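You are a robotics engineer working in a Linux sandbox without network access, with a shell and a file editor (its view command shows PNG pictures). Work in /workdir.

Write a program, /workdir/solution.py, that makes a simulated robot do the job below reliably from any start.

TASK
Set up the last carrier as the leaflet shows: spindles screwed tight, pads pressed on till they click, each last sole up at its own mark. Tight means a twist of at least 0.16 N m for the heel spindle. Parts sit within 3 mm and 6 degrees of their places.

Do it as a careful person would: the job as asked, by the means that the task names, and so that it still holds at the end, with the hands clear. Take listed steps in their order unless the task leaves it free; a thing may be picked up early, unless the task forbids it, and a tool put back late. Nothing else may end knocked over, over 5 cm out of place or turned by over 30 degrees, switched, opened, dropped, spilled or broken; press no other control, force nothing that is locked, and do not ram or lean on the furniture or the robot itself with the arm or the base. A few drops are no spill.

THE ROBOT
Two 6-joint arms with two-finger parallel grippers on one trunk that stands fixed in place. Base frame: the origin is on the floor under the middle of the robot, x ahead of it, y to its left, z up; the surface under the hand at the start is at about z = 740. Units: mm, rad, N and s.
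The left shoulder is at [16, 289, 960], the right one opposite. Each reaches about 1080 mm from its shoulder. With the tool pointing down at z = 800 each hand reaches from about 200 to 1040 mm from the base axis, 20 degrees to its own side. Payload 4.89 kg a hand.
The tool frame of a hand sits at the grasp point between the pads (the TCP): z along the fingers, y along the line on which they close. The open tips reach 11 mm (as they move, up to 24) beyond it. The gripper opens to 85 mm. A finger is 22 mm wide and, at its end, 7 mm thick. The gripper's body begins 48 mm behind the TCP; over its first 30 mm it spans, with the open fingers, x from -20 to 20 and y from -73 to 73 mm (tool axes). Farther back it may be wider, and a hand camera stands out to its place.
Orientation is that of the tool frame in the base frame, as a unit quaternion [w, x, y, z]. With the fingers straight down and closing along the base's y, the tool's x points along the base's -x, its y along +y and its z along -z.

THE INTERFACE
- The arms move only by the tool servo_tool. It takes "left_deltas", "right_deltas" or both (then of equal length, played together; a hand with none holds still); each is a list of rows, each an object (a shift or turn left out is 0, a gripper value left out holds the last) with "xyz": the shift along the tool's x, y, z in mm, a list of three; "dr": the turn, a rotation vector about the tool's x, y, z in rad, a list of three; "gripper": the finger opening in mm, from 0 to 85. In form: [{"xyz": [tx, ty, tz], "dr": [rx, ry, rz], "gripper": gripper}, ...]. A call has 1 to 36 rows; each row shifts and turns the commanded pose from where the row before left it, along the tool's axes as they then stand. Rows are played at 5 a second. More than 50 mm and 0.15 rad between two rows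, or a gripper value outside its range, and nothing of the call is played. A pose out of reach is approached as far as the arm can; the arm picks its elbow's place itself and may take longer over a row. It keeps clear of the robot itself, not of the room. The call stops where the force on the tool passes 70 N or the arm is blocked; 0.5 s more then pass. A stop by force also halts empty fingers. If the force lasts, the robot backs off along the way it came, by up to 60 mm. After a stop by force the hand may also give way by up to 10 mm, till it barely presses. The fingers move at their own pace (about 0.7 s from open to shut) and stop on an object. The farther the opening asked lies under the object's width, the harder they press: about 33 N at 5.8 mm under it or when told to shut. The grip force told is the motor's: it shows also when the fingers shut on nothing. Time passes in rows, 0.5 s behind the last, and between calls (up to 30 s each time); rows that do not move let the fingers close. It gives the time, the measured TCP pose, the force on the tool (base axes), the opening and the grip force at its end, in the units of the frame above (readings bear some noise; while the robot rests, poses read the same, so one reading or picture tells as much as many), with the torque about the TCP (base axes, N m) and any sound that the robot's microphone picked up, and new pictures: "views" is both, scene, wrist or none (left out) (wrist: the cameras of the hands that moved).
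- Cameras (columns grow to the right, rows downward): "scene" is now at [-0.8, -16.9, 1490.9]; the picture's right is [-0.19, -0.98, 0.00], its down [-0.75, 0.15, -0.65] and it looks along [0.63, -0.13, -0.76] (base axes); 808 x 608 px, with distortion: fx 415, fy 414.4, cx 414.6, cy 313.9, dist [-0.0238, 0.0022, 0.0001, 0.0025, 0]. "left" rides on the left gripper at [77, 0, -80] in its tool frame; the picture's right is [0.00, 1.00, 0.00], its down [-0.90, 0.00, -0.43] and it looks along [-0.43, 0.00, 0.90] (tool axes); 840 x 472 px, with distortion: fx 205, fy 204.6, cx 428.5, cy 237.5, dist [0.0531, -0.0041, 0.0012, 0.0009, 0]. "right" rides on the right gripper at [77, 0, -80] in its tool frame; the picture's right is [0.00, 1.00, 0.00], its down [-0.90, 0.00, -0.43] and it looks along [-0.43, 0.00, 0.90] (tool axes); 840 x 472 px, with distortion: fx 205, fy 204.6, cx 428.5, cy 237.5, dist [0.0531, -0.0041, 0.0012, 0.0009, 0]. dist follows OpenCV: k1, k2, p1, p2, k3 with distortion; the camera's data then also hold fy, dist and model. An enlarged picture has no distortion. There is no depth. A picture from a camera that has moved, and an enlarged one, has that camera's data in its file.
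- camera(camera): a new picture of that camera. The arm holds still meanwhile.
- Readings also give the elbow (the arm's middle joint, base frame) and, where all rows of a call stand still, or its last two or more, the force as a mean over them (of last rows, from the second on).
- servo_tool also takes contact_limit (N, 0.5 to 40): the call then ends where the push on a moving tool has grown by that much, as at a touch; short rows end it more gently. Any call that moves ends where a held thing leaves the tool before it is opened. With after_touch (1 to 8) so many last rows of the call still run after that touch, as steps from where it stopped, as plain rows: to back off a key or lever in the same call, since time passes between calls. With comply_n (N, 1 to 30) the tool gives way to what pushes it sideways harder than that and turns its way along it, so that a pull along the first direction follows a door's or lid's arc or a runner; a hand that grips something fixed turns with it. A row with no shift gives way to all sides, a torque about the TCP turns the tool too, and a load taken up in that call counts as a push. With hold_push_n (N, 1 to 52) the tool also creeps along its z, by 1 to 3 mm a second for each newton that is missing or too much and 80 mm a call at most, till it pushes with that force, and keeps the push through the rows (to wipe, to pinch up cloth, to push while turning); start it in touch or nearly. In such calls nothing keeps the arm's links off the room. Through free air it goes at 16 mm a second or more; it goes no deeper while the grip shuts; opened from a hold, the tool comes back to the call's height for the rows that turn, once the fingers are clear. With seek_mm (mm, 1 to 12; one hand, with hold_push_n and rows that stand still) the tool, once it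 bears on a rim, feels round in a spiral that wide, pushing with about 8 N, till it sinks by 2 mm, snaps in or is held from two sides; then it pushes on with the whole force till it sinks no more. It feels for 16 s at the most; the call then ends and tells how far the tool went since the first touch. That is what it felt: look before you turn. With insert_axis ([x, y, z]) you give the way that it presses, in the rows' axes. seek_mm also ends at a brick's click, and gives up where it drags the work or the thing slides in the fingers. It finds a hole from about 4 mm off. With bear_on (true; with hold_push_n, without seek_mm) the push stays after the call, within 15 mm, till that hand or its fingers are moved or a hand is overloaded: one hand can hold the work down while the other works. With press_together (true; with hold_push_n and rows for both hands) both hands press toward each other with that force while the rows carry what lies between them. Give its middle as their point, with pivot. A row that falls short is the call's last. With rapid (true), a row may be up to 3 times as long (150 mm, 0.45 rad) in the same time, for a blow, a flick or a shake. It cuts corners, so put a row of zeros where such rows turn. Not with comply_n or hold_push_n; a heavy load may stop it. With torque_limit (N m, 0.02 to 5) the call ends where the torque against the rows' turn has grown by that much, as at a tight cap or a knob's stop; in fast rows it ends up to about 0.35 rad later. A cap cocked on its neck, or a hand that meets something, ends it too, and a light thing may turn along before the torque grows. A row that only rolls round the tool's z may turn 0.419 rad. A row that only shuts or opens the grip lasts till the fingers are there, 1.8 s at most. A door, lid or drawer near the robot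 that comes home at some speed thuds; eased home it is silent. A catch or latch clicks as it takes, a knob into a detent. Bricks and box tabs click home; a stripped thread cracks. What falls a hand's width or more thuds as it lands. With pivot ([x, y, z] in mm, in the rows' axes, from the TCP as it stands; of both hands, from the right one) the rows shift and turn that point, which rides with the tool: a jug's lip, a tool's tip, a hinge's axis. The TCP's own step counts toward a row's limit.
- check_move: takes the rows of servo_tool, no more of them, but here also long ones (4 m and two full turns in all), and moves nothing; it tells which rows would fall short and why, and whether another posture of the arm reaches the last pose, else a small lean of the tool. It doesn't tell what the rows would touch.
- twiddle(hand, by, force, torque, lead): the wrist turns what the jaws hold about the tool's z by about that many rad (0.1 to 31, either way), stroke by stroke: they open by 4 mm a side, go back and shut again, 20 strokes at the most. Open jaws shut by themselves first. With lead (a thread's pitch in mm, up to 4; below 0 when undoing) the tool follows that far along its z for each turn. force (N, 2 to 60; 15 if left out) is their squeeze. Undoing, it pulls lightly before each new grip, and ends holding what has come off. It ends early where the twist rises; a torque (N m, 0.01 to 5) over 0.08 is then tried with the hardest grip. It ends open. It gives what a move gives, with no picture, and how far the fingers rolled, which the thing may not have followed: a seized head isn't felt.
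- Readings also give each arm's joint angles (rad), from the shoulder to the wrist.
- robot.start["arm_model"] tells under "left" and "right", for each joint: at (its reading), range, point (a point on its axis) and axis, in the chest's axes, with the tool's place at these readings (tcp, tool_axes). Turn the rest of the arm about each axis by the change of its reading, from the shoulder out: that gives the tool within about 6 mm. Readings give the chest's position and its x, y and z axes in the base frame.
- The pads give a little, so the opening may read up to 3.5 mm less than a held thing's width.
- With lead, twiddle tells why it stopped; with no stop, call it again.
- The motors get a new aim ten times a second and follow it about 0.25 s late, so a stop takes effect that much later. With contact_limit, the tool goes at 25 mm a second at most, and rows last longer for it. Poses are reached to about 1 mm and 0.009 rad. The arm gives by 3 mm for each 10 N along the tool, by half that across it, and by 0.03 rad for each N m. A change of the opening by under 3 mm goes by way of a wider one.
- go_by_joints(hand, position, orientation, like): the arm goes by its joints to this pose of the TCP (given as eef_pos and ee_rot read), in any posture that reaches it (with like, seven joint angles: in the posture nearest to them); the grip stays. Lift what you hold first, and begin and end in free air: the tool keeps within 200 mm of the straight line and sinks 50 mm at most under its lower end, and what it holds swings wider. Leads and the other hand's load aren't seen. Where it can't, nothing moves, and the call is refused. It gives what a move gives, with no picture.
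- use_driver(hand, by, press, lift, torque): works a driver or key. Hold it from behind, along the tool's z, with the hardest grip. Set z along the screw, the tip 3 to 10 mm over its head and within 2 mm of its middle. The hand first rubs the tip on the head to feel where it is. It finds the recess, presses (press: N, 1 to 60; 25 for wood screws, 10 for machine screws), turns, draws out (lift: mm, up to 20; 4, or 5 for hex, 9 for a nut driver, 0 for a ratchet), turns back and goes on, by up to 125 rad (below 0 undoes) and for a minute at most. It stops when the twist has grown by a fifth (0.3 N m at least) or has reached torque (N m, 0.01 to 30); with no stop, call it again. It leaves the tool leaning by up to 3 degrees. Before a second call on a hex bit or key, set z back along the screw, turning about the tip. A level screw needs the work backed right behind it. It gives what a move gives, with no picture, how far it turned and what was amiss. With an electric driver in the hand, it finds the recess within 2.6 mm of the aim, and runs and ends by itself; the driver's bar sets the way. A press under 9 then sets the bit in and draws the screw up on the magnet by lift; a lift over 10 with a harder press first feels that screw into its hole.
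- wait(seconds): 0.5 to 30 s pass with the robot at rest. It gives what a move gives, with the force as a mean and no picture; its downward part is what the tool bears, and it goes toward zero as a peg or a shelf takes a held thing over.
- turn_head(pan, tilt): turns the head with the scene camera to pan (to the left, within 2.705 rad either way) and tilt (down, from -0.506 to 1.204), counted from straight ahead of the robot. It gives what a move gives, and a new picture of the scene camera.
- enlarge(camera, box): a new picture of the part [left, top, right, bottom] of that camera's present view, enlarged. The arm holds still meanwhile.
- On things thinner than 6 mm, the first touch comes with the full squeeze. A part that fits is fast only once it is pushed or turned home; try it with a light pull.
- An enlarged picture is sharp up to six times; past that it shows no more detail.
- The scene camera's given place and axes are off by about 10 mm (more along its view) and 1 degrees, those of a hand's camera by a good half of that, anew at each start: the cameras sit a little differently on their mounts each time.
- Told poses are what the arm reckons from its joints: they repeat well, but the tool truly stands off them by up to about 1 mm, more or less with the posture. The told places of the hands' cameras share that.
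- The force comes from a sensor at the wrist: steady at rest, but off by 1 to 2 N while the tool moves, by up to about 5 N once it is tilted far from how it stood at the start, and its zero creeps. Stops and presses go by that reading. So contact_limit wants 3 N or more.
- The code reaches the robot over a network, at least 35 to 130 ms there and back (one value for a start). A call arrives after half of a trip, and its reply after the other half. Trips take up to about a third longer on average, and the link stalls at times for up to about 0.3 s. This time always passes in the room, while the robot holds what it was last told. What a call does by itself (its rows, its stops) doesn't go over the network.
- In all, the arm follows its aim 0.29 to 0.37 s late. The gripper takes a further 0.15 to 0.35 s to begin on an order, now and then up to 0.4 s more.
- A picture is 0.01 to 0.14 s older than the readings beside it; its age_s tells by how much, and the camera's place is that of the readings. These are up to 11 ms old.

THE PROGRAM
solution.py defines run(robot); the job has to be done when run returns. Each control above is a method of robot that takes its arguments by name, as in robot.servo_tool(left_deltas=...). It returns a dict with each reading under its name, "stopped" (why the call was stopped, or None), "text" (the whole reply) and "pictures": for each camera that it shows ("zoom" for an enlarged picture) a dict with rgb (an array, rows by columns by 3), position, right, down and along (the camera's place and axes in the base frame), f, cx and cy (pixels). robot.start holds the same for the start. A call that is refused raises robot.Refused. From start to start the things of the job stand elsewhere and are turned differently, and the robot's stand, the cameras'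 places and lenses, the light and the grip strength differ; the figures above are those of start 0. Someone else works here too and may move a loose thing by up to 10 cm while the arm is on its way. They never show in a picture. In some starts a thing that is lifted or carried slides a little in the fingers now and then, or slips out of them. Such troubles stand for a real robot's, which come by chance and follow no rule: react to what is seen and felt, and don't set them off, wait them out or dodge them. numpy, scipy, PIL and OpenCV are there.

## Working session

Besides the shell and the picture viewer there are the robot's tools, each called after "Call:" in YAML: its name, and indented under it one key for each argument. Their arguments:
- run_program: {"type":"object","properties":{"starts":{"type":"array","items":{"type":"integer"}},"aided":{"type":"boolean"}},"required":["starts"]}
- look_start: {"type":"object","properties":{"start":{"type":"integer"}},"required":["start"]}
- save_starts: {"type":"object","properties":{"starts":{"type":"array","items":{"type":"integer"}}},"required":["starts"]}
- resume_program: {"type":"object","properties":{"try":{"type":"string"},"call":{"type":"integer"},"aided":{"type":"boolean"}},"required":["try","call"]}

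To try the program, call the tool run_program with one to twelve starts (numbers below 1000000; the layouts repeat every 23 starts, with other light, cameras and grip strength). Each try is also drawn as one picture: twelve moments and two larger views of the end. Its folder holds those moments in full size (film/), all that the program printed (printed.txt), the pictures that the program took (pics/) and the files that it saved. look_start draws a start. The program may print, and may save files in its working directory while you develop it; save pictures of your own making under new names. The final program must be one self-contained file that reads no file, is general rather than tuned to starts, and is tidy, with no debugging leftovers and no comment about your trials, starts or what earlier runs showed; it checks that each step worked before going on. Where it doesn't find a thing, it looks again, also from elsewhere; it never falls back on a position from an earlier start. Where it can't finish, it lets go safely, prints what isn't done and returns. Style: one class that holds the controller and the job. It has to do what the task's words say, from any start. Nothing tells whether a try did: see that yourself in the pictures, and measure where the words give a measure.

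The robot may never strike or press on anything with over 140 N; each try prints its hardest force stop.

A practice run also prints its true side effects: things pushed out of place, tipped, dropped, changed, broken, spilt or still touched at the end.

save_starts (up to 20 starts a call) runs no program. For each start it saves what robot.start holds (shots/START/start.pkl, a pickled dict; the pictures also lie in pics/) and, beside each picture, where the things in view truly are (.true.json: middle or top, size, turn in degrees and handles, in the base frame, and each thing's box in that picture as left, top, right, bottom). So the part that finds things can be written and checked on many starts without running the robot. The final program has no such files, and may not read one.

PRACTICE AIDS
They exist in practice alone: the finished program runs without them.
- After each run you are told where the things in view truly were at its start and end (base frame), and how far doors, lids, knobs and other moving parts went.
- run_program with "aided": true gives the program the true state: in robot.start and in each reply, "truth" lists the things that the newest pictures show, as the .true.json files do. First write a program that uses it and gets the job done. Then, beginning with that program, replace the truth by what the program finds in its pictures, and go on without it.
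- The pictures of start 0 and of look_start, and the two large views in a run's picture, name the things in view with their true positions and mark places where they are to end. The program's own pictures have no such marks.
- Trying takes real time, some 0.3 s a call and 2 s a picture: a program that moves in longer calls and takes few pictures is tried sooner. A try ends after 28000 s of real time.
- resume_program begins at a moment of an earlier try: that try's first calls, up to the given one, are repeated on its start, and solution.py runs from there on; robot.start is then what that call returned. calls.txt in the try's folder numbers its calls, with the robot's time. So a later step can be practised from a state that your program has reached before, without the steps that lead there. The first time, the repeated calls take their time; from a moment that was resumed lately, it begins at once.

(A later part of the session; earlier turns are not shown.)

```bash
cd /workdir && cat src/p0_head.py src/p1_motion.py
```

```text
"""Sets up the last carrier: spindles, posts, pads, lot tag and lasts, in the leaflet's order.

Lengths are in mm, angles in rad, poses are 4 x 4 matrices. The work frame is the plate as it
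was first found: x along the row of marks, y from the spindles to the posts, z up from its top.
"""
import itertools
from types import SimpleNamespace as Record

import cv2
import numpy as np
from scipy.interpolate import CubicSpline, PchipInterpolator
from scipy.optimize import least_squares
from scipy.spatial import KDTree
from scipy.spatial.distance import cdist
from scipy.spatial.transform import Rotation

EX, EY, UP = np.eye(3)
HANDS = ('left', 'right')
OTHER = {'left': 'right', 'right': 'left'}
SIDE = {'left': 1, 'right': -1}
STILL = {'xyz': [0, 0, 0]}

# The right arm; the left one is its mirror image.
ARM_ROOT = np.array([60., -420., 960.])
UPPER_ARM, FOREARM, ARM_OFFSET, WRIST, HAND = 425., 392., 134., 100., 242.
TOOL_AT_ZERO = np.array([[-1., 0, 0], [0, 0, 1], [0, 1, 0]])
JOINT_LOW = np.array([-2.8, -1.5, 0.2, -1.05, 0.3, -3.0])
JOINT_HIGH = np.array([2.8, 1.8, 2.68, 4.6, 2.85, 3.0])
LINK_RADII = np.tile([95., 95., 85., 80., 80., 60.], 8)

# The carrier.
PLATE_LEVEL = 761.
PLATE_HALF = np.array([205., 107.5])
MAT, TABLE = -12., -21.
MAT_EDGES = np.array([[-470., -222.], [470., 130.]])
BENCH = np.array([[-520., -270.], [520., 170.]])
COLUMNS = (-156., -52., 52., 156.)
SPINDLE_ROW, POST_ROW, MARK_ROW = -52.5, 78.5, -90.
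HOLES = np.array([[x, y, 0.] for y in (SPINDLE_ROW, POST_ROW) for x in COLUMNS])
SLOT, SLOT_TOP = np.array([0., -100., 0.]), 16.
RACK_TOP, HOLDER_TOP = 8., 2.

# Colours as hue, its range and the least saturation.
TINTS = {'red': (3, 10, 0.42), 'orange': (19, 5, 0.55), 'yellow': (51, 11.5, 0.3), 'blue': (213, 16, 0.23)}

# The small parts. profile: (radius, height) over the seat; share: the least part of its picture that
# has its colour; stub: radius and length under the seat; depth: how far it goes in; stored: the
# seat's height at the start; pinch: the height at which it is gripped, and how far beyond the TCP.
KINDS = {
    'spindle': Record(profile=[(12.3, 0), (14, 2), (14, 26), (12.3, 28), (5.4, 28), (5.4, 69), (3.7, 72)],
                      colour='yellow', share=0.12, stub=(5., 10.), depth=10., stored=RACK_TOP,
                      pinch=(16., 14.), width=28., opening=42.),
    'post': Record(profile=[(10, 0), (10, 63), (4, 63), (4, 69.5), (2.7, 71)],
                   colour=None, stub=(5., 11.), depth=11., stored=RACK_TOP, pinch=(43., 6.), width=20., opening=36.),
    'pad': Record(profile=[(15, 0), (15, 11.8), (10, 14.2), (4, 15.8)],
                  colour='red', share=0.7, stub=(15., 0.), depth=8., stored=MAT, pinch=(8., 18.), width=30., opening=44.),
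    'tag': Record(profile=[(1, 0), (1, 34)], section=(20, 2), colour='orange', share=0.35,
                  stub=(1., 12.), depth=12., stored=HOLDER_TOP, pinch=(22., 12.), width=4., opening=22.),
    'hole': Record(profile=[(5.4, -0.1), (5.4, 0)], colour=None),
    'slot': Record(profile=[(1, 0), (1, SLOT_TOP)], section=(25, 7), colour=None)}
LEANS = (0, 0.12, -0.12, 0.25, -0.25, 0.4, -0.4, 0.55, -0.55, 0.7, -0.7, 0.85, -0.85)
AROUND = np.arange(24) * np.pi / 12
PITCH = 1.5

# Sections of the larger right last, x from heel to toe and z from sole to thimble: x, z of sole
# and crest, y of sole and crest, and the half widths at the shares of the height in LAST_LEVELS.
LAST_LEVELS = np.array([0, .1, .28, .5, .72, .9, 1])
LAST_SECTIONS = np.array([
    [-114.5, -26.5, -14.4, -1.4, -1.8, 3.8, 5.2, 7.4, 6.3, 2.4, 1.0, 0.3],
    [-112.5, -35.9, -2.8, -1.7, -1.9, 7.5, 9.1, 11.5, 11.1, 8.0, 4.3, 0.3],
    [-107.5, -46.1, 15.4, -1.4, -1.9, 14.1, 17.0, 19.2, 17.8, 12.9, 7.0, 0.3],
    [-98.5, -48.1, 36.5, -0.5, -1.6, 21.7, 24.1, 23.0, 19.0, 14.0, 8.7, 4.7],
    [-84.5, -48.7, 44.9, -0.3, -1.7, 24.7, 27.4, 26.9, 20.7, 14.9, 11.4, 8.5],
    [-66.5, -46.9, 48.6, -0.1, -0.9, 25.8, 28.4, 28.4, 23.2, 16.7, 12.0, 9.6],
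    [-48.5, -43.7, 50.2, 0.0, 0.6, 25.8, 28.4, 28.8, 24.2, 18.0, 13.2, 10.0],
    [-30.5, -41.3, 48.9, 0.1, 2.3, 26.3, 29.4, 29.5, 25.0, 18.5, 13.9, 9.8],
    [-12.5, -42.2, 35.8, 0.1, 3.6, 28.1, 31.6, 31.4, 27.6, 19.4, 13.1, 9.5],
    [5.5, -45.1, 16.1, 0.0, 4.3, 32.8, 35.7, 35.9, 31.4, 22.2, 15.2, 9.5],
    [23.5, -48.1, 1.9, -0.1, 4.1, 37.3, 39.5, 40.2, 36.1, 27.2, 18.8, 12.1],
    [41.5, -46.1, -3.2, 0.4, 4.8, 38.6, 41.8, 41.3, 39.0, 32.1, 24.2, 15.8],
    [61.5, -37.1, -3.5, 2.3, 6.4, 37.0, 39.1, 39.0, 37.1, 33.1, 27.4, 20.6],
    [81.5, -24.7, -0.1, 4.5, 8.0, 33.3, 34.7, 34.8, 33.4, 31.2, 28.4, 23.5],
    [99.5, -13.5, 5.1, 6.5, 9.0, 29.4, 30.7, 30.5, 29.5, 27.9, 26.5, 23.7],
    [110.5, -4.3, 6.9, 7.9, 9.5, 27.2, 27.2, 26.7, 25.9, 24.8, 22.9, 20.8],
    [114.5, 0.2, 3.1, 8.5, 9.7, 19.9, 19.9, 19.9, 19.5, 18.8, 18.0, 17.4]])
LAST_SCALE = {'blue': np.ones(3), 'yellow': np.array([223 / 229, 84 / 85, 1])}
THIMBLE = np.array([-71., 0.6, 49.])
BALANCE, LAST_SEAT, SOLE_OPENING = -15., 28., 76.
LYING_HEIGHT, LYING_PITCH, LYING_ROLL = 30.4, 0.112, 0.21


def unit(v):
    return np.asarray(v, float) / np.linalg.norm(v)


def rot(v):
    return cv2.Rodrigues(np.array(v, float))[0]


def rotvec(R):
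    return Rotation.from_matrix(R[:3, :3]).as_rotvec()


def pose(R=None, p=(0, 0, 0)):
    T = np.eye(4)
    T[:3, :3] = np.eye(3) if R is None else R
    T[:3, 3] = p
    return T


def twist(x):
    """The pose that shifts by x[:3] and turns by the rotation vector x[3:]."""
    return pose(rot(x[3:6]), x[:3])


def inv(T):
    return pose(T[:3, :3].T, -T[:3, :3].T @ T[:3, 3])


def apply(T, points):
    return np.asarray(points, float) @ T[:3, :3].T + T[:3, 3]


def shifted(T, by):
    return pose(T[:3, :3], T[:3, 3] + by)


def heading(v):
    return np.arctan2(v[1], v[0])


def level(angle):
    return np.array([np.cos(angle), np.sin(angle), 0.])


def downward(p, yaw, lean=0.):
    """A tool pointing down whose camera looks toward yaw; lean tips the fingers that way."""
    return pose(rot(yaw * UP) @ rot((np.pi - lean) * EY), p)


def finger_reach(opening):
    """How far the finger tips stand beyond the TCP."""
    return min(24., np.sqrt(57 ** 2 - max(0, opening / 2 - 5) ** 2) - 32)


def hand_boxes(opening):
    """The hand as boxes (low corner, high corner) in the tool frame."""
    g, e = opening / 2, finger_reach(opening)
    finger = np.array([[[-11, g, e - 8], [11, g + 8, e]], [[-12, g, e - 38], [12, g + 15, e - 8]],
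                       [[-20, g + 4, -48], [20, g + 36, e - 38]],
                       [[-20, g / 2 + 6, -48], [20, g + 6, e / 2 - 46]]])
    body = [[[-20, -73, -78], [20, 73, -48]], [[-58, -45, -120], [40, 45, -74]],
            [[-50, -50, -300], [50, 50, -120]], [[38, -18, -112], [97, 18, -62]]]
    return np.concatenate([finger, np.sort(finger * [1, -1, 1], axis=1), body])


def corners(boxes):
    picks = np.array(list(itertools.product((0, 1), repeat=3)))
    return np.asarray(boxes, float)[:, picks, [0, 1, 2]].reshape(-1, 3)


def outside(points, low, high):
    """How far points lie beyond a rectangle in x or y; below 0 inside it."""
    points = np.asarray(points)[..., :2]
    return np.maximum(low - points, points - high).max(-1)


def cheapest(options):
    return min(options, key=lambda option: option[0], default=(np.inf, None, None))


def block(half_x, half_y, low, high, step=6.):
    """Points that fill an upright block."""
    spans = ((-half_x, half_x), (-half_y, half_y), (low, high))
    axes = [np.linspace(a, b, int((b - a) / step) + 2) for a, b in spans]
    return np.stack(np.meshgrid(*axes), -1).reshape(-1, 3)


def lathe(profile, section=None):
    """Rings of points on a turned part, or on a block with these half sizes."""
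    if section is None:
        loop = np.array([level(angle)[:2] for angle in np.arange(48) * np.pi / 24])
    else:
        turns = np.array([[1, -1], [1, 1], [-1, 1], [-1, -1], [1, -1]]) * section
        loop = np.concatenate([np.linspace(a, b, int(np.abs(b - a).max() / 3) + 1, endpoint=False)
                               for a, b in zip(turns, turns[1:])])
    steps = [np.linspace(a, b, int(np.abs(np.subtract(b, a)).max() / 4) + 1, endpoint=False)
             for a, b in zip(profile, profile[1:])]
    return np.array([np.c_[r * loop, np.full(len(loop), z)] for r, z in np.vstack(steps + [profile[-1]])])


def last_rings(scale):
    """Rings of points on a last, from heel to toe."""
    count, levels = len(LAST_SECTIONS), len(LAST_LEVELS)
    along = np.linspace(0, count - 1, 4 * count - 3)
    x = PchipInterpolator(np.arange(count), LAST_SECTIONS[:, 0])(along)[:, None]
    table = CubicSpline(np.arange(count), LAST_SECTIONS[:, 1:], bc_type='natural')(along)
    spread = CubicSpline(np.arange(levels), np.eye(levels), bc_type='natural')(np.arange(2 * levels - 1) / 2)
    share = spread @ LAST_LEVELS
    z = table[:, :1] + (table[:, 1:2] - table[:, :1]) * share
    y = table[:, 2:3] + (table[:, 3:4] - table[:, 2:3]) * share
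    one, two = (np.stack([x + 0 * z, y + s * table[:, 4:] @ spread.T, z], -1) for s in (1, -1))
    crest = np.linspace(one[:, -1], two[:, -1], 5, axis=1)[:, 1:-1]
    sole = np.linspace(two[:, 0], one[:, 0], 10, axis=1)[:, 1:-1]
    return np.concatenate([one, crest, two[:, ::-1], sole], 1) * scale


def edges_of(rings):
    """The edges of the surface through the rings, each with the normals of its two faces."""
    caps = [np.broadcast_to(ring.mean(0), (1,) + ring.shape) for ring in (rings[0], rings[-1])]
    here = np.concatenate([caps[0], rings, caps[1]])
    ahead = np.roll(here, -1, 1)
    normals = np.cross(ahead[:-1] - here[1:], ahead[1:] - here[:-1])
    normals *= np.sign((normals * (here[1:] - rings.mean((0, 1)))).sum())
    normals /= np.linalg.norm(normals, axis=2, keepdims=True)
    around = here[1:-1], ahead[1:-1], normals[:-1], normals[1:], here[2:]
    along = here[:-1], here[1:], np.roll(normals, 1, 1), normals, ahead[1:]
    a, b, one, two, beyond = (np.concatenate([x, y]).reshape(-1, 3) for x, y in zip(around, along))
    sharp = (one * two).sum(1) < np.where(np.maximum(one[:, 2], two[:, 2]) > 0.999, 0.9, 0.5)
    keep = ~sharp | ((one * (beyond - a)).sum(1) < 0)
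    return Record(at=(a + b)[keep] / 2, run=(b - a)[keep], one=one[keep], two=two[keep], sharp=sharp[keep])


def new_part(kind, T, colour=None, foot=None):
    if kind == 'last':
        size = LAST_SCALE[colour] * [1, 1 if foot == 'R' else -1, 1]
        rings = last_rings(size)
        part = Record(colour=colour, share=0.45, foot=foot, thimble=THIMBLE * size,
                      stub=(0., 0.), depth=44., width=56., opening=85.)
    else:
        part = Record(**vars(KINDS[kind]))
        rings = lathe(part.profile, getattr(part, 'section', None))
    radius, length = getattr(part, 'stub', (0, 0))
    stub = [lathe([(radius, -length), (radius, 0)], getattr(part, 'section', None))] if length else []
    whole = np.concatenate([piece[:-1] if kind == 'tag' else piece for piece in stub] + [rings])
    vars(part).update(kind=kind, pose=T, rings=whole, edges=edges_of(rings), bare=edges_of(whole),
                      middle=(rings.min((0, 1)) + rings.max((0, 1))) / 2, placed=False, lost=False)
    return part


def lying(p, yaw, side):
    """A last on the mat with its toe toward yaw and its thimble to the left (1) or right (-1)."""
    R = rot(yaw * UP) @ rot(-LYING_PITCH * EY) @ rot(-side * (np.pi / 2 + LYING_ROLL) * EX)
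    return pose(R, [p[0], p[1], MAT + LYING_HEIGHT])


def project(view, points):
    local = apply(inv(view.pose), points)
    return view.centre + view.f * local[..., :2] / np.maximum(local[..., 2:], 1.)


def on_plane(view, pixels, z):
    """Where the rays through these pixels meet the height z."""
    flat = (np.asarray(pixels, float) - view.centre) / view.f
    rays = np.concatenate([flat, np.ones_like(flat[..., :1])], -1) @ view.pose[:3, :3].T
    return view.pose[:3, 3] + rays * (z - view.pose[2, 3]) / np.minimum(rays[..., 2:], -1e-3)


def sample(image, pixels):
    """The image at a grid of pixels; NaN outside it."""
    pixels = np.clip(pixels, -10, 9999).astype(np.float32)
    return cv2.remap(image, pixels[..., 0], pixels[..., 1], cv2.INTER_LINEAR, borderValue=(np.nan,) * 3)


def tint(rgb, colour):
    """How surely each pixel has that colour, from 0 to 1."""
    hue, spread, least = TINTS[colour]
    hsv = cv2.cvtColor(np.nan_to_num(rgb).astype(np.float32).reshape(-1, 1, 3), cv2.COLOR_RGB2HSV)
    h, s, v = np.moveaxis(hsv.reshape(rgb.shape), -1, 0)
    fits = np.minimum((spread - np.abs((h - hue + 180) % 360 - 180)) / 4, (s - least) / 0.12)
    return np.clip(np.minimum(fits, (v - 25) / 15) + 0.5, 0, 1)


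def grid(low, high, step, z=0.):
    x, y = np.meshgrid(np.arange(low[0], high[0] + 1e-6, step), np.arange(low[1], high[1] + 1e-6, step))
    return np.stack([x, y, np.full_like(x, z, float)], -1)


def blobs(mask, least=1):
    """The connected parts of a mask, the largest first."""
    count, labels, stats, centres = cv2.connectedComponentsWithStats(mask.astype(np.uint8))
    found = [Record(index=i, labels=labels, area=stats[i, 4], box=stats[i, :4], centre=centres[i])
             for i in range(1, count) if stats[i, 4] >= least]
    return sorted(found, key=lambda blob: -blob.area)


class LastCarrierJob:
    """The controller of both arms and the job."""

    def __init__(self, robot):
        self.robot = robot
        self.state = dict(robot.start)
        self.lenses = dict(robot.start['pictures'])
        self.frame = {name: pose(p=PLATE_LEVEL * UP) for name in self.lenses}
        self.mount = {hand: inv(self.frame[hand] @ self.tcp(hand)) @ self.told_pose(self.lenses[hand])
                      for hand in HANDS}
        self.mount_error = {name: np.eye(4) for name in self.lenses}
        self.gains = {name: np.ones(3, np.float32) for name in self.lenses}
        self.load = {hand: None for hand in HANDS}
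        self.plate = None
        self.parts = [new_part(kind, np.eye(4)) for kind in ('pad', 'spindle', 'post') * 4 + ('tag',)]
        self.parts += [new_part('last', np.eye(4), colour, 'R') for colour in LAST_SCALE for _ in 'LR']
        for part in self.parts:
            part.lost = True
        self.fixtures = []
        self.sounds = ''

    # ---------------------------------------------------------------- readings and kinematics

    def call(self, control, **arguments):
        reply = getattr(self.robot, control)(**arguments)
        self.state.update(reply)
        self.sounds += ''.join(reply['text'].split('heard')[1:])
        return reply

    def tcp(self, hand):
        w, x, y, z = self.state[hand + '_ee_rot']
        told = pose(Rotation.from_quat([x, y, z, w]).as_matrix(), self.state[hand + '_eef_pos'])
        return inv(self.frame[hand]) @ told

    def opening(self, hand):
        return self.state[hand + '_opening']

    def root(self, hand):
        return apply(inv(self.frame[hand]), ARM_ROOT * [1, -SIDE[hand], 1])

    def joints(self, hand, T, margin=0.):
        """The joint angles of a tool pose, or None unless they are within range by the margin."""
        mirror = np.diag([1., -SIDE[hand], 1, 1])
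        T = mirror @ self.frame[hand] @ T @ mirror
        x, y, z = T[:3, 3] - HAND * T[:3, 2] - ARM_ROOT
        radius = np.hypot(x, y)
        if radius < ARM_OFFSET + 10:
            return None
        swing = np.arctan2(y, x) - np.arcsin(ARM_OFFSET / radius)
        R = rot(-swing * UP) @ T[:3, :3] @ TOOL_AT_ZERO.T
        pitch = np.arctan2(-R[0, 1], -R[2, 1])
        out, rise = np.sqrt(radius ** 2 - ARM_OFFSET ** 2) - WRIST * np.cos(pitch), z + WRIST * np.sin(pitch)
        bend = (out ** 2 + rise ** 2 - UPPER_ARM ** 2 - FOREARM ** 2) / (2 * UPPER_ARM * FOREARM)
        if abs(bend) > 1:
            return None
        elbow = np.arccos(bend)
        shoulder = np.arctan2(out, rise) - np.arctan2(FOREARM * np.sin(elbow), UPPER_ARM + FOREARM * bend)
        q = np.array([swing, shoulder, elbow, (shoulder + elbow - pitch + 1.3) % (2 * np.pi) - 1.3,
                      np.arccos(np.clip(R[1, 1], -1, 1)), np.arctan2(-R[1, 0], R[1, 2])])
        return q if (q > JOINT_LOW + margin).all() and (q < JOINT_HIGH - margin).all() else None

    def arm(self, hand, q):
        """The tool pose at these joint angles, and the arm as a chain of points."""
        pitch, swing = q[1] + q[2] - q[3], rot(q[0] * UP)
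        R = swing @ rot(pitch * EY) @ rot(-q[4] * EX) @ rot(q[5] * EY) @ TOOL_AT_ZERO
        elbow = UPPER_ARM * rot(q[1] * EY)[:, 2]
        wrist = elbow + FOREARM * rot((q[1] + q[2]) * EY)[:, 2]
        aside = ARM_OFFSET * EY
        chain = np.array([aside, elbow + aside, elbow, wrist, wrist + aside,
                          wrist + aside + WRIST * rot(pitch * EY)[:, 0]]) @ swing.T + ARM_ROOT
        mirror = np.diag([1., -SIDE[hand], 1, 1])
        into = inv(self.frame[hand]) @ mirror
        tool = into @ pose(R, chain[-1] + HAND * R[:, 2]) @ mirror
        chain = np.vstack([apply(into, chain), apply(tool, -110 * UP)])
        return tool, np.linspace(chain[:-1], chain[1:], 8).reshape(-1, 3)

    def reachable(self, hand, *poses, margin=0.02):
        return all(self.joints(hand, T, margin) is not None for T in poses)

    # ---------------------------------------------------------------- clearance

    def holder(self, part):
        return next((hand for hand in HANDS if self.load[hand] is part), None)

    def resting(self, *without):
        """The parts that are known to be on the bench."""
        return [part for part in self.parts
                if not (part.lost or self.holder(part) or any(part is other for other in without))]

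    def floor(self, points):
        """The height of the plate, the mat or the table under the points."""
        on_plate = outside(apply(inv(self.plate), points), -PLATE_HALF, PLATE_HALF) < 2
        return np.where(on_plate, 0, np.where(outside(points, *MAT_EDGES) < 2, MAT, TABLE))

    def obstacles(self, *without):
        """Points on everything known to stand on the bench."""
        if self.plate is None:
            return np.zeros((0, 3))
        loose = [apply(part.pose, part.rings.reshape(-1, 3)[::3]) for part in self.resting(*without)]
        rim = block(*PLATE_HALF, 0, 0, 10)
        rim = rim[(np.abs(rim[:, :2]) > PLATE_HALF - 1).any(1)]
        slot = block(25, 7, 0, SLOT_TOP) + SLOT
        leaflet = block(220, 0, 0, 260, 18)
        leaflet[:, 1] = 180 + 0.3 * leaflet[:, 2]
        return np.concatenate(loose + self.fixtures + [apply(self.plate, rim), apply(self.plate, slot), leaflet])

    def clearance(self, poses, boxes, points):
        """The least distance between boxes that ride with the tool and the points; 30 at the most."""
        least, tips = 30., corners(boxes)
        for T in poses:
            hull = apply(T, tips)
            near = points[((points > hull.min(0) - least) & (points < hull.max(0) + least)).all(1)]
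            if len(near):
                local = apply(inv(T), near)[:, None]
                beyond = np.maximum(boxes[:, 0] - local, local - boxes[:, 1])
                gaps = np.linalg.norm(beyond.clip(0), axis=2) + beyond.max(2).clip(None, 0)
                least = min(least, gaps.min())
        return least

    def headroom(self, T, boxes):
        """How far the boxes' lowest corner is above the floor."""
        hull = apply(T, corners(boxes))
        return (hull[:, 2] - self.floor(hull)).min()

    def swept_boxes(self, hand, opening):
        boxes = hand_boxes(opening)
        if self.load[hand] is None:
            return boxes
        pieces = np.array_split(apply(self.load[hand].in_hand, self.load[hand].rings), 4)
        return np.concatenate([boxes, [[piece.min((0, 1)), piece.max((0, 1))] for piece in pieces]])

    # ---------------------------------------------------------------- motion

    def servo(self, hand, rows, **limits):
        """Plays rows, as many calls as it takes, up to the first stop."""
        for first in range(0, len(rows), 36):
            reply = self.call('servo_tool', **{hand + '_deltas': rows[first:first + 36]}, **limits)
            if reply['stopped']:
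                break
        return reply

    @staticmethod
    def rows(poses, step, turn):
        """Rows along straight lines through the poses."""
        rows = []
        for A, B in zip(poses, poses[1:]):
            shift, spin = B[:3, 3] - A[:3, 3], rotvec(inv(A) @ B)
            count = max(1, int(np.ceil(max(np.linalg.norm(shift) / step, np.linalg.norm(spin) / turn))))
            for i in range(count):
                axes = A[:3, :3] @ rot(spin * i / count)
                rows.append({'xyz': (shift @ axes / count).tolist(), 'dr': (spin / count).tolist()})
        return rows

    def move(self, hand, *poses, step=45., turn=0.14, grip=None):
        """Goes through free air along straight lines, and comes to rest."""
        rows = self.rows((self.tcp(hand),) + poses, step, turn) + [STILL, STILL]
        if grip is not None:
            rows[0]['gripper'] = grip
        reply = self.servo(hand, rows)
        if reply['stopped']:
            raise RuntimeError(f'the {hand} arm was stopped: {reply["stopped"]}')
        if np.linalg.norm(self.tcp(hand)[:3, 3] - poses[-1][:3, 3]) > 12:
            raise RuntimeError(f'the {hand} arm did not get to its goal')

    def feel(self, hand, goal, force, step=5.):
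        """Goes straight toward the goal and tells whether a touch ended the way."""
        reply = self.servo(hand, self.rows((self.tcp(hand), goal), step, 0.05), contact_limit=force)
        if reply['stopped'] and 'as much as was asked' not in reply['stopped']:
            raise RuntimeError(f'the {hand} arm was stopped: {reply["stopped"]}')
        return bool(reply['stopped'])

    def fingers(self, hand, opening):
        self.servo(hand, [{'gripper': float(np.clip(opening, 0, 85))}, STILL])
        return self.opening(hand)

    def raised(self, hand, T, height):
        """The pose lifted to that height, drawn toward the shoulder as far as the reach needs."""
        T = shifted(T, max(0, height - T[2, 3]) * UP)
        inward = unit((self.root(hand) - T[:3, 3]) * [1, 1, 0])
        for pull in range(0, 200, 10):
            if self.reachable(hand, shifted(T, pull * inward), margin=0):
                return shifted(T, pull * inward)
        return None

    def swing(self, hand, A, B, step, turn):
        """Poses on the way from A to B along which every joint turns evenly."""
        start, end = self.joints(hand, A, -0.05), self.joints(hand, B, -0.05)
        dense = [self.arm(hand, q)[0] for q in np.linspace(start, end, 81)]
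        cost = np.cumsum([0] + [max(np.linalg.norm(b[:3, 3] - a[:3, 3]) / step,
                                    np.linalg.norm(rotvec(inv(a) @ b)) / turn) + 1e-6
                                for a, b in zip(dense, dense[1:])])
        shares = np.interp(np.linspace(0, cost[-1], int(cost[-1] * 1.05) + 2), cost, np.linspace(0, 1, 81))
        return dense, [self.arm(hand, start + (end - start) * share)[0] for share in shares[1:]]

    def travel(self, hand, goal, grip=None, step=45., turn=0.14):
        """Takes the hand to a pose in free air, as low as the things on the bench allow."""
        start, points = self.tcp(hand), self.obstacles()
        boxes = self.swept_boxes(hand, max(self.opening(hand), grip or 0))
        ends = [shifted(T, rise * UP) for T in (start, goal) for rise in range(0, 100, 10)]
        wanted = min(15, self.clearance(ends, boxes, points) - 1.5)
        if self.plate is not None:
            wanted = min(wanted, *(self.headroom(T, boxes) - 1 for T in (start, goal)))
        if not self.reachable(hand, goal, margin=-0.05):
            raise RuntimeError(f'the {hand} arm cannot reach its goal')
        for height in min(start[2, 3], goal[2, 3]) + np.arange(0, 400, 25):
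            A, B = self.raised(hand, start, height), self.raised(hand, goal, height)
            if A is None or B is None:
                continue
            dense, way = self.swing(hand, A, B, step, turn)
            for T, end in ((A, start), (B, goal)):
                dense += [shifted(end, share * (T - end)[:3, 3]) for share in np.linspace(0, 1, 12)]
            if self.plate is None or (min(self.headroom(T, boxes) for T in dense) >= wanted
                                      and self.clearance(dense, boxes, points) >= wanted):
                up, down = ([] if np.allclose(T, end, atol=0.5) else [T] for T, end in ((A, start), (goal, B)))
                return self.move(hand, *up, *way, *down, step=step, turn=turn, grip=grip)
        raise RuntimeError(f'no free way for the {hand} arm')

    def rise(self, hand, by, step=30.):
        """Lifts the hand straight up, as far as that or its reach."""
        T = self.tcp(hand)
        heights = [height for height in np.linspace(0, by, 9) if self.reachable(hand, shifted(T, height * UP), margin=-0.05)]
        self.move(hand, shifted(T, max(heights, default=0) * UP), step=step)

    def strain(self, hand, *poses, other=None):
        """How awkward these poses are for the arm; infinite if out of reach or too near the other arm."""
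        joints = [self.joints(hand, T, 0.04) for T in poses]
        if any(q is None for q in joints):
            return np.inf
        beside = self.joints(OTHER[hand], self.parking_pose(OTHER[hand]) if other is None else other)
        if beside is None or (cdist(self.arm(hand, joints[0])[1], self.arm(OTHER[hand], beside)[1])
                              < LINK_RADII + LINK_RADII[:, None]).any():
            return np.inf
        margin = np.minimum(joints - JOINT_LOW, JOINT_HIGH - joints).min()
        return max(0, 0.35 - margin) + 0.01 * np.abs(joints[0] - self.joints(hand, self.tcp(hand), -9)).sum()

    def parking_pose(self, hand):
        """A pose out to the arm's own side, away from the bench."""
        for swing in SIDE[hand] * np.arange(0.5, 2.3, 0.25):
            spot = ARM_ROOT * [1, -SIDE[hand], 1] + (370 if self.plate is None else 470) * level(swing) + 160 * UP
            T = inv(self.frame[hand]) @ downward(spot, swing)
            if self.plate is None or outside(T[:3, 3], *BENCH) > 150 and T[1, 3] < BENCH[1, 1] + 30:
                break
        return T

    def parked(self, hand):
        return np.linalg.norm((self.tcp(hand) - self.parking_pose(hand))[:3, 3]) < 10

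    def park(self, hand):
        if not self.parked(hand):
            self.travel(hand, self.parking_pose(hand))
```

```bash
cd /workdir && cat src/p2_vision.py src/p3_fit.py src/p4_survey.py
```

```text
    # ---------------------------------------------------------------- pictures

    @staticmethod
    def told_pose(picture):
        u, _, v = np.linalg.svd(np.array([picture['right'], picture['down'], picture['along']]).T)
        return pose(u @ v, picture['position'])

    def camera_pose(self, camera):
        if camera == 'scene':
            return inv(self.frame[camera]) @ self.told_pose(self.lenses[camera]) @ self.mount_error[camera]
        return self.tcp(camera) @ self.mount[camera] @ self.mount_error[camera]

    def look(self, camera, point=None, span=None):
        """An enlarged picture that spans so many mm around the point, or the whole view."""
        lens = self.lenses[camera]
        size = np.array(lens['rgb'].shape[1::-1], float)
        middle, half = size / 2, size / 2 - 1
        if point is not None:
            local = apply(inv(self.camera_pose(camera)), point)
            local[2] = max(local[2], 0.4 * np.linalg.norm(local))
            flat = local[:2] / local[2]
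            bulge = 1 + lens['dist'][0] * (flat @ flat) + lens['dist'][1] * (flat @ flat) ** 2
            half = half * np.clip(lens['f'] * span / local[2] / size[0], 1 / 6, 1)
            middle = np.clip(lens['f'] * flat * bulge + [lens['cx'], lens['cy']], half, size - half)
        box = [int(round(edge)) for edge in np.r_[middle - half, middle + half]]
        picture = self.call('enlarge', camera=camera, box=box)['pictures']['zoom']
        view = Record(camera=camera, told=self.told_pose(picture), f=picture['f'], raw=picture['rgb'],
                      centre=np.array([picture['cx'], picture['cy']]),
                      hands={hand: (self.frame[hand] @ self.tcp(hand), self.opening(hand)) for hand in HANDS})
        return self.develop(view)

    def develop(self, view):
        """Gives a view its pose and its colours by the camera's present calibration."""
        view.pose = inv(self.frame[view.camera]) @ view.told @ self.mount_error[view.camera]
        view.screens = [(inv(view.pose) @ inv(self.frame[view.camera]) @ T, hand_boxes(opening))
                        for T, opening in view.hands.values()]
        view.rgb = cv2.GaussianBlur(view.raw.astype(np.float32), (0, 0), 0.7) * self.gains[view.camera]
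        return view

    # ---------------------------------------------------------------- the plate

    @staticmethod
    def dark_spots(view, low, high, step):
        """Round dark spots of about a hole's size on the plate's level."""
        ground = grid(low, high, step)
        grey = sample(view.rgb.max(2), project(view, ground))
        unseen = cv2.dilate(np.isnan(grey).astype(np.uint8), np.ones((5, 5))) > 0
        grey = np.nan_to_num(grey)
        around = cv2.morphologyEx(grey, cv2.MORPH_CLOSE, np.ones((int(20 / step) | 1,) * 2, np.uint8))
        spots = []
        for blob in blobs(grey < 0.72 * around, 35 / step ** 2):
            x, y, w, h = blob.box
            if max(w, h) * step < 19 and blob.area > 0.6 * w * h and not unseen[y:y + h, x:x + w].any():
                spots.append([*(low[:2] + blob.centre * step), 0])
        return np.array(spots).reshape(-1, 3)

    def find_holes(self, view):
        """Matches the plate's pattern of holes; gives the plate's pose and (hole, pixel) pairs."""
        height, width = view.rgb.shape[:2]
        seen = on_plane(view, grid((0, 0), (width, height), 20)[..., :2].reshape(-1, 2), 0)
        low, high = (np.clip(end, view.pose[:3, 3] - 1200, view.pose[:3, 3] + 1200)
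                     for end in (seen.min(0), seen.max(0)))
        spots = self.dark_spots(view, low, high, 1.)
        found, pattern = spots @ [1, 1j, 0], HOLES @ [1, 1j, 0]
        marks = (np.array(COLUMNS)[:, None] + [-21, 0, 21] + 1j * (MARK_ROW + np.array([0, 11.5, 0]))).ravel()
        best = None
        for (a, b), first in itertools.product(itertools.permutations(found, 2), (0, 1, 2, 4, 5, 6)):
            factor = (b - a) / (pattern[first + 1] - pattern[first])
            if not 0.85 < abs(factor) < 1.15:
                continue
            gaps = np.abs((a + factor * (pattern - pattern[first]))[:, None] - found)
            hits = np.flatnonzero(gaps.min(1) < 7)
            if len(hits) < 5:
                continue
            nearest = gaps.argmin(1)[hits]
            factor, origin = np.polyfit(pattern[hits], found[nearest], 1)
            at = origin + factor * np.r_[marks, SLOT @ [1, 1j, 0] + np.array([-8, 0, 8])]
            colour = sample(view.rgb, project(view, np.c_[at.real, at.imag, 0 * at.real])[None])[0]
            bright = colour.max(1) + 1
            vivid = np.ptp(colour[:-3], axis=1) > 0.35 * bright[:-3]
            if vivid.sum() < 4 or np.median(bright[-3:]) > 0.55 * np.median(bright[:-3][vivid]):
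                continue
            score = len(hits) + vivid.sum() / 2 - np.abs(origin + factor * pattern[hits] - found[nearest]).mean()
            if best is None or score > best.score:
                eye = view.pose[:3, 3]
                centre = eye + ([origin.real, origin.imag, 0] - eye) / abs(factor)
                best = Record(score=score, plate=pose(rot(np.angle(factor) * UP), centre),
                              pairs=list(zip(HOLES[hits], project(view, spots[nearest]))))
        return best

    def plate_views(self):
        """Views in which to look for the plate, the cheapest first."""
        pan, tilt = self.state['head pan, tilt']
        for hand in HANDS:
            self.move(hand, shifted(self.tcp(hand), max(10, 360 - self.tcp(hand)[2, 3]) * UP))
            self.park(hand)
        for turn in (0, 0.5, -0.5, 1.1, -1.1):
            if turn:
                self.lenses['scene'] = self.call('turn_head', pan=pan + turn, tilt=tilt)['pictures']['scene']
            eye = self.camera_pose('scene')
            yield self.look('scene', apply(eye, 1000 * UP), 1300)
            if not turn:
                yield from (self.look(hand) for hand in HANDS)

    def find_plate(self):
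        match = next(filter(None, map(self.find_holes, self.plate_views())), None)
        if match is None:
            raise RuntimeError('the carrier plate was not found')
        self.frame = {name: frame @ match.plate for name, frame in self.frame.items()}
        self.plate = np.eye(4)

    def calibrate(self, hand):
        """Fits this hand's camera mount and its arm's reckoning of the plate to views of the holes."""
        self.park(OTHER[hand])
        toward = -self.root(hand) * [1, 1, 0]
        distance, ahead = np.linalg.norm(toward), heading(toward)
        spot = -unit(toward) * max(40, distance - 780)
        sights, views = [], []
        for height, yaw, lean in ((230, 1.3, 0), (230, 0, 0.4), (230, -1.3, 0), (230, -2.6, -0.3),
                                  (300, -0.7, 0), (300, 0, 0), (300, 0.7, -0.2), (280, 2.4, 0.2)):
            T = downward(spot + height * UP, ahead + yaw, lean)
            if len(views) == 4 or not self.reachable(hand, T):
                continue
            self.travel(hand, T)
            view = self.look(hand, 10 * EY, 800)
            match = self.find_holes(view)
            if match and np.linalg.norm(match.plate[:2, 3]) < 50:
                views.append(view)
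                sights += [(view, hole, pixel) for hole, pixel in match.pairs]
        if len(views) < 3:
            raise RuntimeError(f'the {hand} camera does not see the plate')

        def plate_of(x):
            return pose(rot(x[9] * UP), x[6:9])

        def misfit(x):
            errors = [project(Record(pose=view.pose @ twist(x), f=view.f, centre=view.centre),
                              apply(plate_of(x), hole)) - pixel for view, hole, pixel in sights]
            height = self.frame[hand][2, 3] + x[8] - PLATE_LEVEL
            return np.r_[np.ravel(errors), x[:3] / 30, x[3:6] * 15, height / 3]

        x = least_squares(misfit, np.zeros(10), loss='soft_l1', f_scale=0.5).x
        if np.percentile(np.abs(misfit(x)), 85) > 1:
            raise RuntimeError(f'the {hand} views of the plate do not agree')
        self.frame[hand] = self.frame[hand] @ plate_of(x)
        self.mount_error[hand] = twist(x)
        self.balance(hand, views)
        self.park(hand)
        return [self.develop(view) for view in views]

    def balance(self, camera, views):
        """Takes the camera's colour cast from the bare metal of the plate."""
        metal = grid((-190, -35), (190, 60), 10)
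        colours = np.concatenate([sample(view.raw.astype(np.float32), project(self.develop(view), metal))
                                  for view in views]).reshape(-1, 3)
        colours = colours[(colours.max(1) < 245) & (colours.min(1) > 50)]
        if len(colours) > 50:
            self.gains[camera] = np.median(colours.mean(1, keepdims=True) / colours, 0).astype(np.float32)


    # ---------------------------------------------------------------- matching parts to pictures

    @staticmethod
    def in_sight(view, points):
        """Which points lie within the view and behind neither hand."""
        pixels, local = project(view, points), apply(inv(view.pose), points)
        free = (local[:, 2] > 20) & (pixels > 3).all(1) & (pixels < np.array(view.rgb.shape[1::-1]) - 4).all(1)
        for tool, boxes in view.screens:
            start, eye = apply(inv(tool), local)[:, None, None], inv(tool)[:3, 3]
            shares = (boxes[:8] + [[-0.5], [0.5]] - start) / (eye - start + 1e-9)
            free &= ~(shares.min(2).max(2).clip(0) < shares.max(2).min(2).clip(None, 1)).any(1)
        return free

    def contour(self, part, T, view):
        """The part's edges as the view shows them: points, directions across them and lengths."""
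        exposed = T[2, 2] < 0.9 or part.kind == 'tag' and self.holder(part)
        edges = part.bare if exposed else part.edges
        ray = apply(inv(T), view.pose[:3, 3]) - edges.at
        one, two = ((ray * normal).sum(1) > 0 for normal in (edges.one, edges.two))
        keep = (one != two) | (one & edges.sharp & (part.kind != 'last'))
        ray = ray[keep] / np.linalg.norm(ray[keep], axis=1, keepdims=True)
        outward, run = (edges.one + edges.two)[keep], edges.run[keep]
        across = np.where(edges.sharp[keep, None], np.cross(run, ray), np.cross(np.cross(ray, outward), ray))
        across *= np.sign((across * outward).sum(1, keepdims=True))
        across /= np.linalg.norm(across, axis=1, keepdims=True) + 1e-9
        return Record(at=apply(T, edges.at[keep]), across=across @ T[:3, :3].T, outer=(one != two)[keep],
                      length=np.abs((run * np.cross(across, ray)).sum(1)))

    def contrast(self, part, edge, inner, outer):
        """How much the colours on the two sides of each edge point look like the part's edge."""
        step = np.linalg.norm(inner - outer, axis=-1) / (np.linalg.norm(inner + outer, axis=-1) / 2 + 30)
        if part.kind in ('pad', 'last') or part.kind == 'tag' and self.holder(part):
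            within, beyond = tint(inner, part.colour), tint(outer, part.colour)
            step *= np.where(edge.outer[:, None], (within - beyond).clip(0), within * beyond)
        return np.nan_to_num(step)

    def fit(self, part, views, slack, reach=6., axes=None):
        """Draws the part onto its edges in the views and gives the share of them that is seen.

        slack tells how far it may shift along and turn about the axes, reach how far to search.
        """
        pivot = pose(p=apply(part.pose, part.middle)) if axes is None else axes
        start, x, stiffness = inv(pivot) @ part.pose, np.zeros(6), np.diag(1 / np.square(slack))
        for span in np.geomspace(reach, 1.2, 9):
            normal, pull, seen, total = stiffness.copy(), -stiffness @ x, 0., 1e-6
            for view in views:
                edge = self.contour(part, part.pose, view)
                length = edge.length * self.in_sight(view, edge.at)
                pixel = np.linalg.norm(pivot[:3, 3] - view.pose[:3, 3]) / view.f
                offsets, gap = np.linspace(-1, 1, 25) * (span + pixel), max(0.6, 1.3 * pixel, span / 6)
                sides = [sample(view.rgb, project(view, edge.at[:, None] + (offsets + side)[:, None]
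                                                  * edge.across[:, None])) for side in (-gap, gap)]
                strength = self.contrast(part, edge, *sides)
                peak = (strength * np.exp(-0.5 * (offsets / offsets[-1]) ** 2)).argmax(1)
                top = strength[np.arange(len(peak)), peak]
                ridge = (strength - 0.7 * top[:, None]).clip(1e-9) * (np.abs(offsets - offsets[peak, None]) <= gap)
                miss = (ridge * offsets).sum(1) / ridge.sum(1)
                found = length * np.minimum(top / 0.1, 1) ** 2 * (peak % 24 > 0)
                weight = found / (1 + (2.5 * miss / offsets[-1]) ** 2) ** 2 / (0.3 + pixel) ** 2 / 5
                across = edge.across @ pivot[:3, :3]
                slopes = np.c_[across, np.cross(apply(inv(pivot), edge.at) - x[:3], across)]
                normal += slopes.T @ (slopes * weight[:, None])
                pull += slopes.T @ (weight * miss)
                seen += found[np.abs(miss) < 0.5 + pixel].sum()
                total += max(length.sum(), 0.4 * edge.length.sum())
            x += np.linalg.solve(normal, pull)
            part.pose = pivot @ twist(x) @ start
        return seen / total

    def has_colour(self, part, view):
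        if not part.colour:
            return True
        hull = cv2.convexHull(project(view, apply(part.pose, part.edges.at)).astype(np.int32))
        inside = cv2.fillConvexPoly(np.zeros(view.rgb.shape[:2], np.uint8), hull, 1) > 0
        return inside.any() and tint(view.rgb[inside], part.colour).mean() > part.share

    def scan(self, part, view, rests, step):
        """Poses, the likeliest first, at which the view may show the part in one of its ways of resting."""
        hits, tile = [], 20 * step
        shifts = grid((-tile / 2,) * 2, (tile / 2 - step,) * 2, step).reshape(-1, 3)
        near = cv2.blur(tint(view.rgb, part.colour), (25, 25)) if part.colour else None
        for spot in grid(BENCH[0] + tile / 2, BENCH[1] + tile / 2, tile).reshape(-1, 3):
            around = spot + shifts + apply(rests[0], part.middle)[2] * UP
            visible = self.in_sight(view, around)
            if part.colour:
                visible &= sample(near, project(view, around)[None])[0] > part.share / 3
            for rest in rests if visible.any() else ():
                T = shifted(rest, spot - apply(rest, part.middle) * [1, 1, 0])
                edge = self.contour(part, T, view)
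                points = edge.at[:, None] + shifts[visible]
                length = edge.length * self.in_sight(view, edge.at + shifts[visible].mean(0))

                def score(direction):
                    sides = (sample(view.rgb, project(view, points + side * direction[:, None]))
                             for side in (-0.8 * step, 0.8 * step))
                    return length @ np.minimum(self.contrast(part, edge, *sides) / 0.2, 1) / edge.length.sum()

                scores = score(edge.across) - score(np.cross(edge.across, unit(view.pose[:3, 3] - T[:3, 3])))
                hits += [(scores[i], shifted(T, shifts[visible][i])) for i in np.flatnonzero(scores > 0.2)]
        return [T for _, T in sorted(hits, key=lambda hit: -hit[0])]

    @staticmethod
    def ink(views, points):
        """How much of its outline's rectangle the letter in a patch of points fills; an R beats an L."""
        shares = []
        for view in views:
            grey = sample(view.rgb.max(2), project(view, points))
            if np.isnan(grey).any():
                continue
            for blob in blobs(grey < np.percentile(grey, (2, 70)).mean(), 60):
                x, y, w, h = blob.box
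                sides = cv2.minAreaRect(np.argwhere(blob.labels == blob.index).astype(np.float32))[1]
                if (min(x, y) > 0 and x + w < grey.shape[1] and y + h < grey.shape[0]
                        and 21 < max(sides) < 55 and min(sides) > 0.42 * max(sides)):
                    shares.append(blob.area / (sides[0] + 1) / (sides[1] + 1))
                    break
        return np.median(shares) if shares else None

    # ---------------------------------------------------------------- finding the parts

    def view_from_above(self, point, distance, span, turn=0.):
        """Takes a free hand's camera over the point, the picture's long side at that turn."""
        options = []
        for hand, lean, yaw in itertools.product(HANDS, LEANS[::2] + LEANS[3::4], AROUND[::2]):
            T = downward([0, 0, 0], yaw, lean)
            T = shifted(T, point - apply(T @ self.mount[hand], np.array([0, -0.33, 0.94]) * distance))
            if self.load[hand] is None and self.headroom(T, hand_boxes(85)) > 120:
                cost = abs(lean) + 0.4 * abs(np.cos(yaw - turn)) + 0.15 * self.parked(hand) + self.strain(hand, T)
                options.append((cost, hand, T))
        cost, hand, T = cheapest(options)
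        if cost == np.inf:
            raise RuntimeError('no camera gets over that place')
        self.park(OTHER[hand])
        self.travel(hand, T, grip=85)
        return self.look(hand, point, span)

    def bench_views(self):
        """Views that cover the bench, then further ones from other places."""
        for spots, turn in ((((-345, -50), (-120, -140), (120, -140), (345, -50)), 0),
                            (((-380, 20), (-300, -150), (0, -60), (300, -150), (380, 20)), 0.8),
                            (((-420, -80), (-170, 40), (0, -180), (170, 40), (420, -80)), -0.8)):
            yield [self.view_from_above(np.array([x, y, 0.]), 390, 660, turn) for x, y in spots]

    def settle(self, part, views, reach=4.):
        """Fits a part that rests on the bench, starting from its present pose."""
        if part.kind == 'last':
            return self.fit(part, views, [15, 15, 0.3, 0.01, 0.01, 0.2], 4 * reach)
        if part.kind != 'pad':
            upright = part.pose[2, 2] > 0.9
            slack = [5, 5, 0.05, 0.001, 0.001, 0.1 if part.kind == 'tag' or not upright else 0.001]
            return self.fit(part, views, slack, reach)
        spot = apply(part.pose, part.middle) * [1, 1, 0]
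        spot[2] = max(self.floor(spot), MAT) + part.middle[2]
        best = None
        for tilt in [np.zeros(3)] + [0.5 * level(angle) for angle in AROUND[::4]]:
            leaning = tilt.any()
            part.pose = pose(rot(tilt), spot - 3 * leaning * UP) @ pose(p=-part.middle)
            slack = [5, 5, 0.3, 0.15, 0.15, 0.001] if leaning else [5, 5, 0.05, 0.001, 0.001, 0.001]
            quality = self.fit(part, views, slack, reach) - 0.06 * leaning
            if best is None or quality > best[0]:
                best = quality, part.pose
            if best[0] > 0.9:
                break
        part.pose = best[1]
        return best[0]

    def explained(self, part, view):
        """Whether a known part covers the middle of this one in the view."""
        middle = apply(part.pose, part.middle)
        near = 7 * view.f / np.linalg.norm(middle - view.pose[:3, 3])
        return any(np.linalg.norm(project(view, apply(other.pose, other.edges.at)) - project(view, middle),
                                  axis=1).min() < near for other in self.resting())

    def rests(self, part, fallen):
        """The ways in which a part may stand or lie."""
        if part.kind == 'last':
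            return [lying((0, 0), yaw, side) for yaw in AROUND for side in (1, -1)]
        if fallen and part.kind != 'pad':
            height = MAT + part.width / 2
            return [pose(rot(yaw * UP) @ rot(np.pi / 2 * EX), height * UP) for yaw in AROUND]
        turns = AROUND[:12] - np.pi / 2 if part.kind == 'tag' else [0.]
        return [pose(rot(yaw * UP), part.stored * UP) for yaw in turns]

    def sightings(self, model, view, fallen):
        """Likely (quality, part, view) of parts like the model that the view shows and that are not yet known."""
        tried = []
        for T in self.scan(model, view, self.rests(model, fallen), 8. if model.kind == 'last' else 2.):
            part = Record(**{**vars(model), 'pose': T})
            middle = apply(T, part.middle)
            if len(tried) < 12 and all(np.linalg.norm(middle - other) > part.middle[2] + 8 for other in tried):
                tried.append(middle)
                if not self.explained(part, view):
                    yield self.settle(part, [view]), part, view

    def discover(self, views, fallen=False):
        """Finds lost parts in the views, the clearest first; tells whether none is left."""
        for kind, colour in (('last', 'yellow'), ('last', 'blue'), ('pad', 'red'), ('tag', 'orange'),
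                             ('spindle', 'yellow'), ('post', None)):
            lost = [part for part in self.parts if part.lost and (part.kind, part.colour) == (kind, colour)]
            seen = [sighting for view in views if lost for sighting in self.sightings(lost[0], view, fallen)]
            for quality, part, view in sorted(seen, key=lambda sighting: -sighting[0]):
                if (lost and quality > (0.6 if colour else 0.72)
                        and self.has_colour(part, view) and not self.explained(part, view)):
                    vars(lost.pop(0)).update(pose=part.pose, lost=False)
        return not any(part.lost for part in self.parts)

    def read_feet(self, views):
        """Reads which last is for which foot and which mark names which; tells whether all was legible."""
        lasts = [part for part in self.parts if part.kind == 'last']
        flank = grid((-60, 0), (-15, 48), 0.5)[..., [0, 2, 1]]
        letters = [self.ink(views, apply(last.pose, flank + 18 * np.sign(last.pose[2, 1]) * EY)) for last in lasts]
        marks = []
        for x in COLUMNS:
            label = grid((x - 22, MARK_ROW - 11), (x + 22, MARK_ROW + 11), 2)
            colours = np.concatenate([sample(view.rgb, project(view, label)) for view in views])
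            marks.append(Record(colour=max(LAST_SCALE, key=lambda colour: tint(colours, colour).sum()), column=x,
                                ink=self.ink(views, grid((x + 1, MARK_ROW - 12), (x + 23, MARK_ROW + 12), 0.5))))
        if None in letters + [mark.ink for mark in marks]:
            return False
        for last, letter in zip(lasts, letters):
            last.ink = letter
        for colour, things in itertools.product(LAST_SCALE, (lasts, marks)):
            pair = sorted((thing for thing in things if thing.colour == colour), key=lambda thing: thing.ink)
            if len(pair) != 2:
                return False
            pair[0].foot, pair[1].foot = 'LR'
        for last in lasts:
            vars(last).update(vars(new_part('last', last.pose, last.colour, last.foot)))
            self.settle(last, views, 1.5)
            last.column = next(mark.column for mark in marks if (mark.colour, mark.foot) == (last.colour, last.foot))
        return True

    def survey(self, views):
        """Finds all parts, and notes the racks that they stand in."""
        for fresh in self.bench_views():
            views = views + fresh
            if self.discover(fresh) and self.read_feet(views):
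                break
        else:
            raise RuntimeError('not all parts and marks were made out')
        for kind in ('spindle', 'post'):
            feet = [part.pose[:3, 3] * [1, 1, 0] for part in self.parts if part.kind == kind]
            a, b = max(itertools.combinations(feet, 2), key=lambda ends: np.linalg.norm(ends[1] - ends[0]))
            rack = block(np.linalg.norm(b - a) / 2 + 20, 18, MAT, RACK_TOP)
            self.fixtures.append(apply(pose(rot(heading(b - a) * UP), (a + b) / 2), rack))
        self.fixtures += [apply(part.pose, block(28, 12, MAT - HOLDER_TOP, 0))
                          for part in self.parts if part.kind == 'tag']

    def search(self, part):
        """Looks for a part that is no longer where it was, near that place first."""
        part.lost, part.placed = True, False
        spot = np.r_[np.clip(part.pose[:2, 3], BENCH[0] + 100, BENCH[1] - 100), 0]
        near = ([self.view_from_above(spot, 330, 560, turn)] for turn in (0, 1.2))
        for views in itertools.chain(near, self.bench_views()):
            if self.discover(views) or self.discover(views, fallen=True):
                return
        raise RuntimeError(f'a {part.kind} was not found again')
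```

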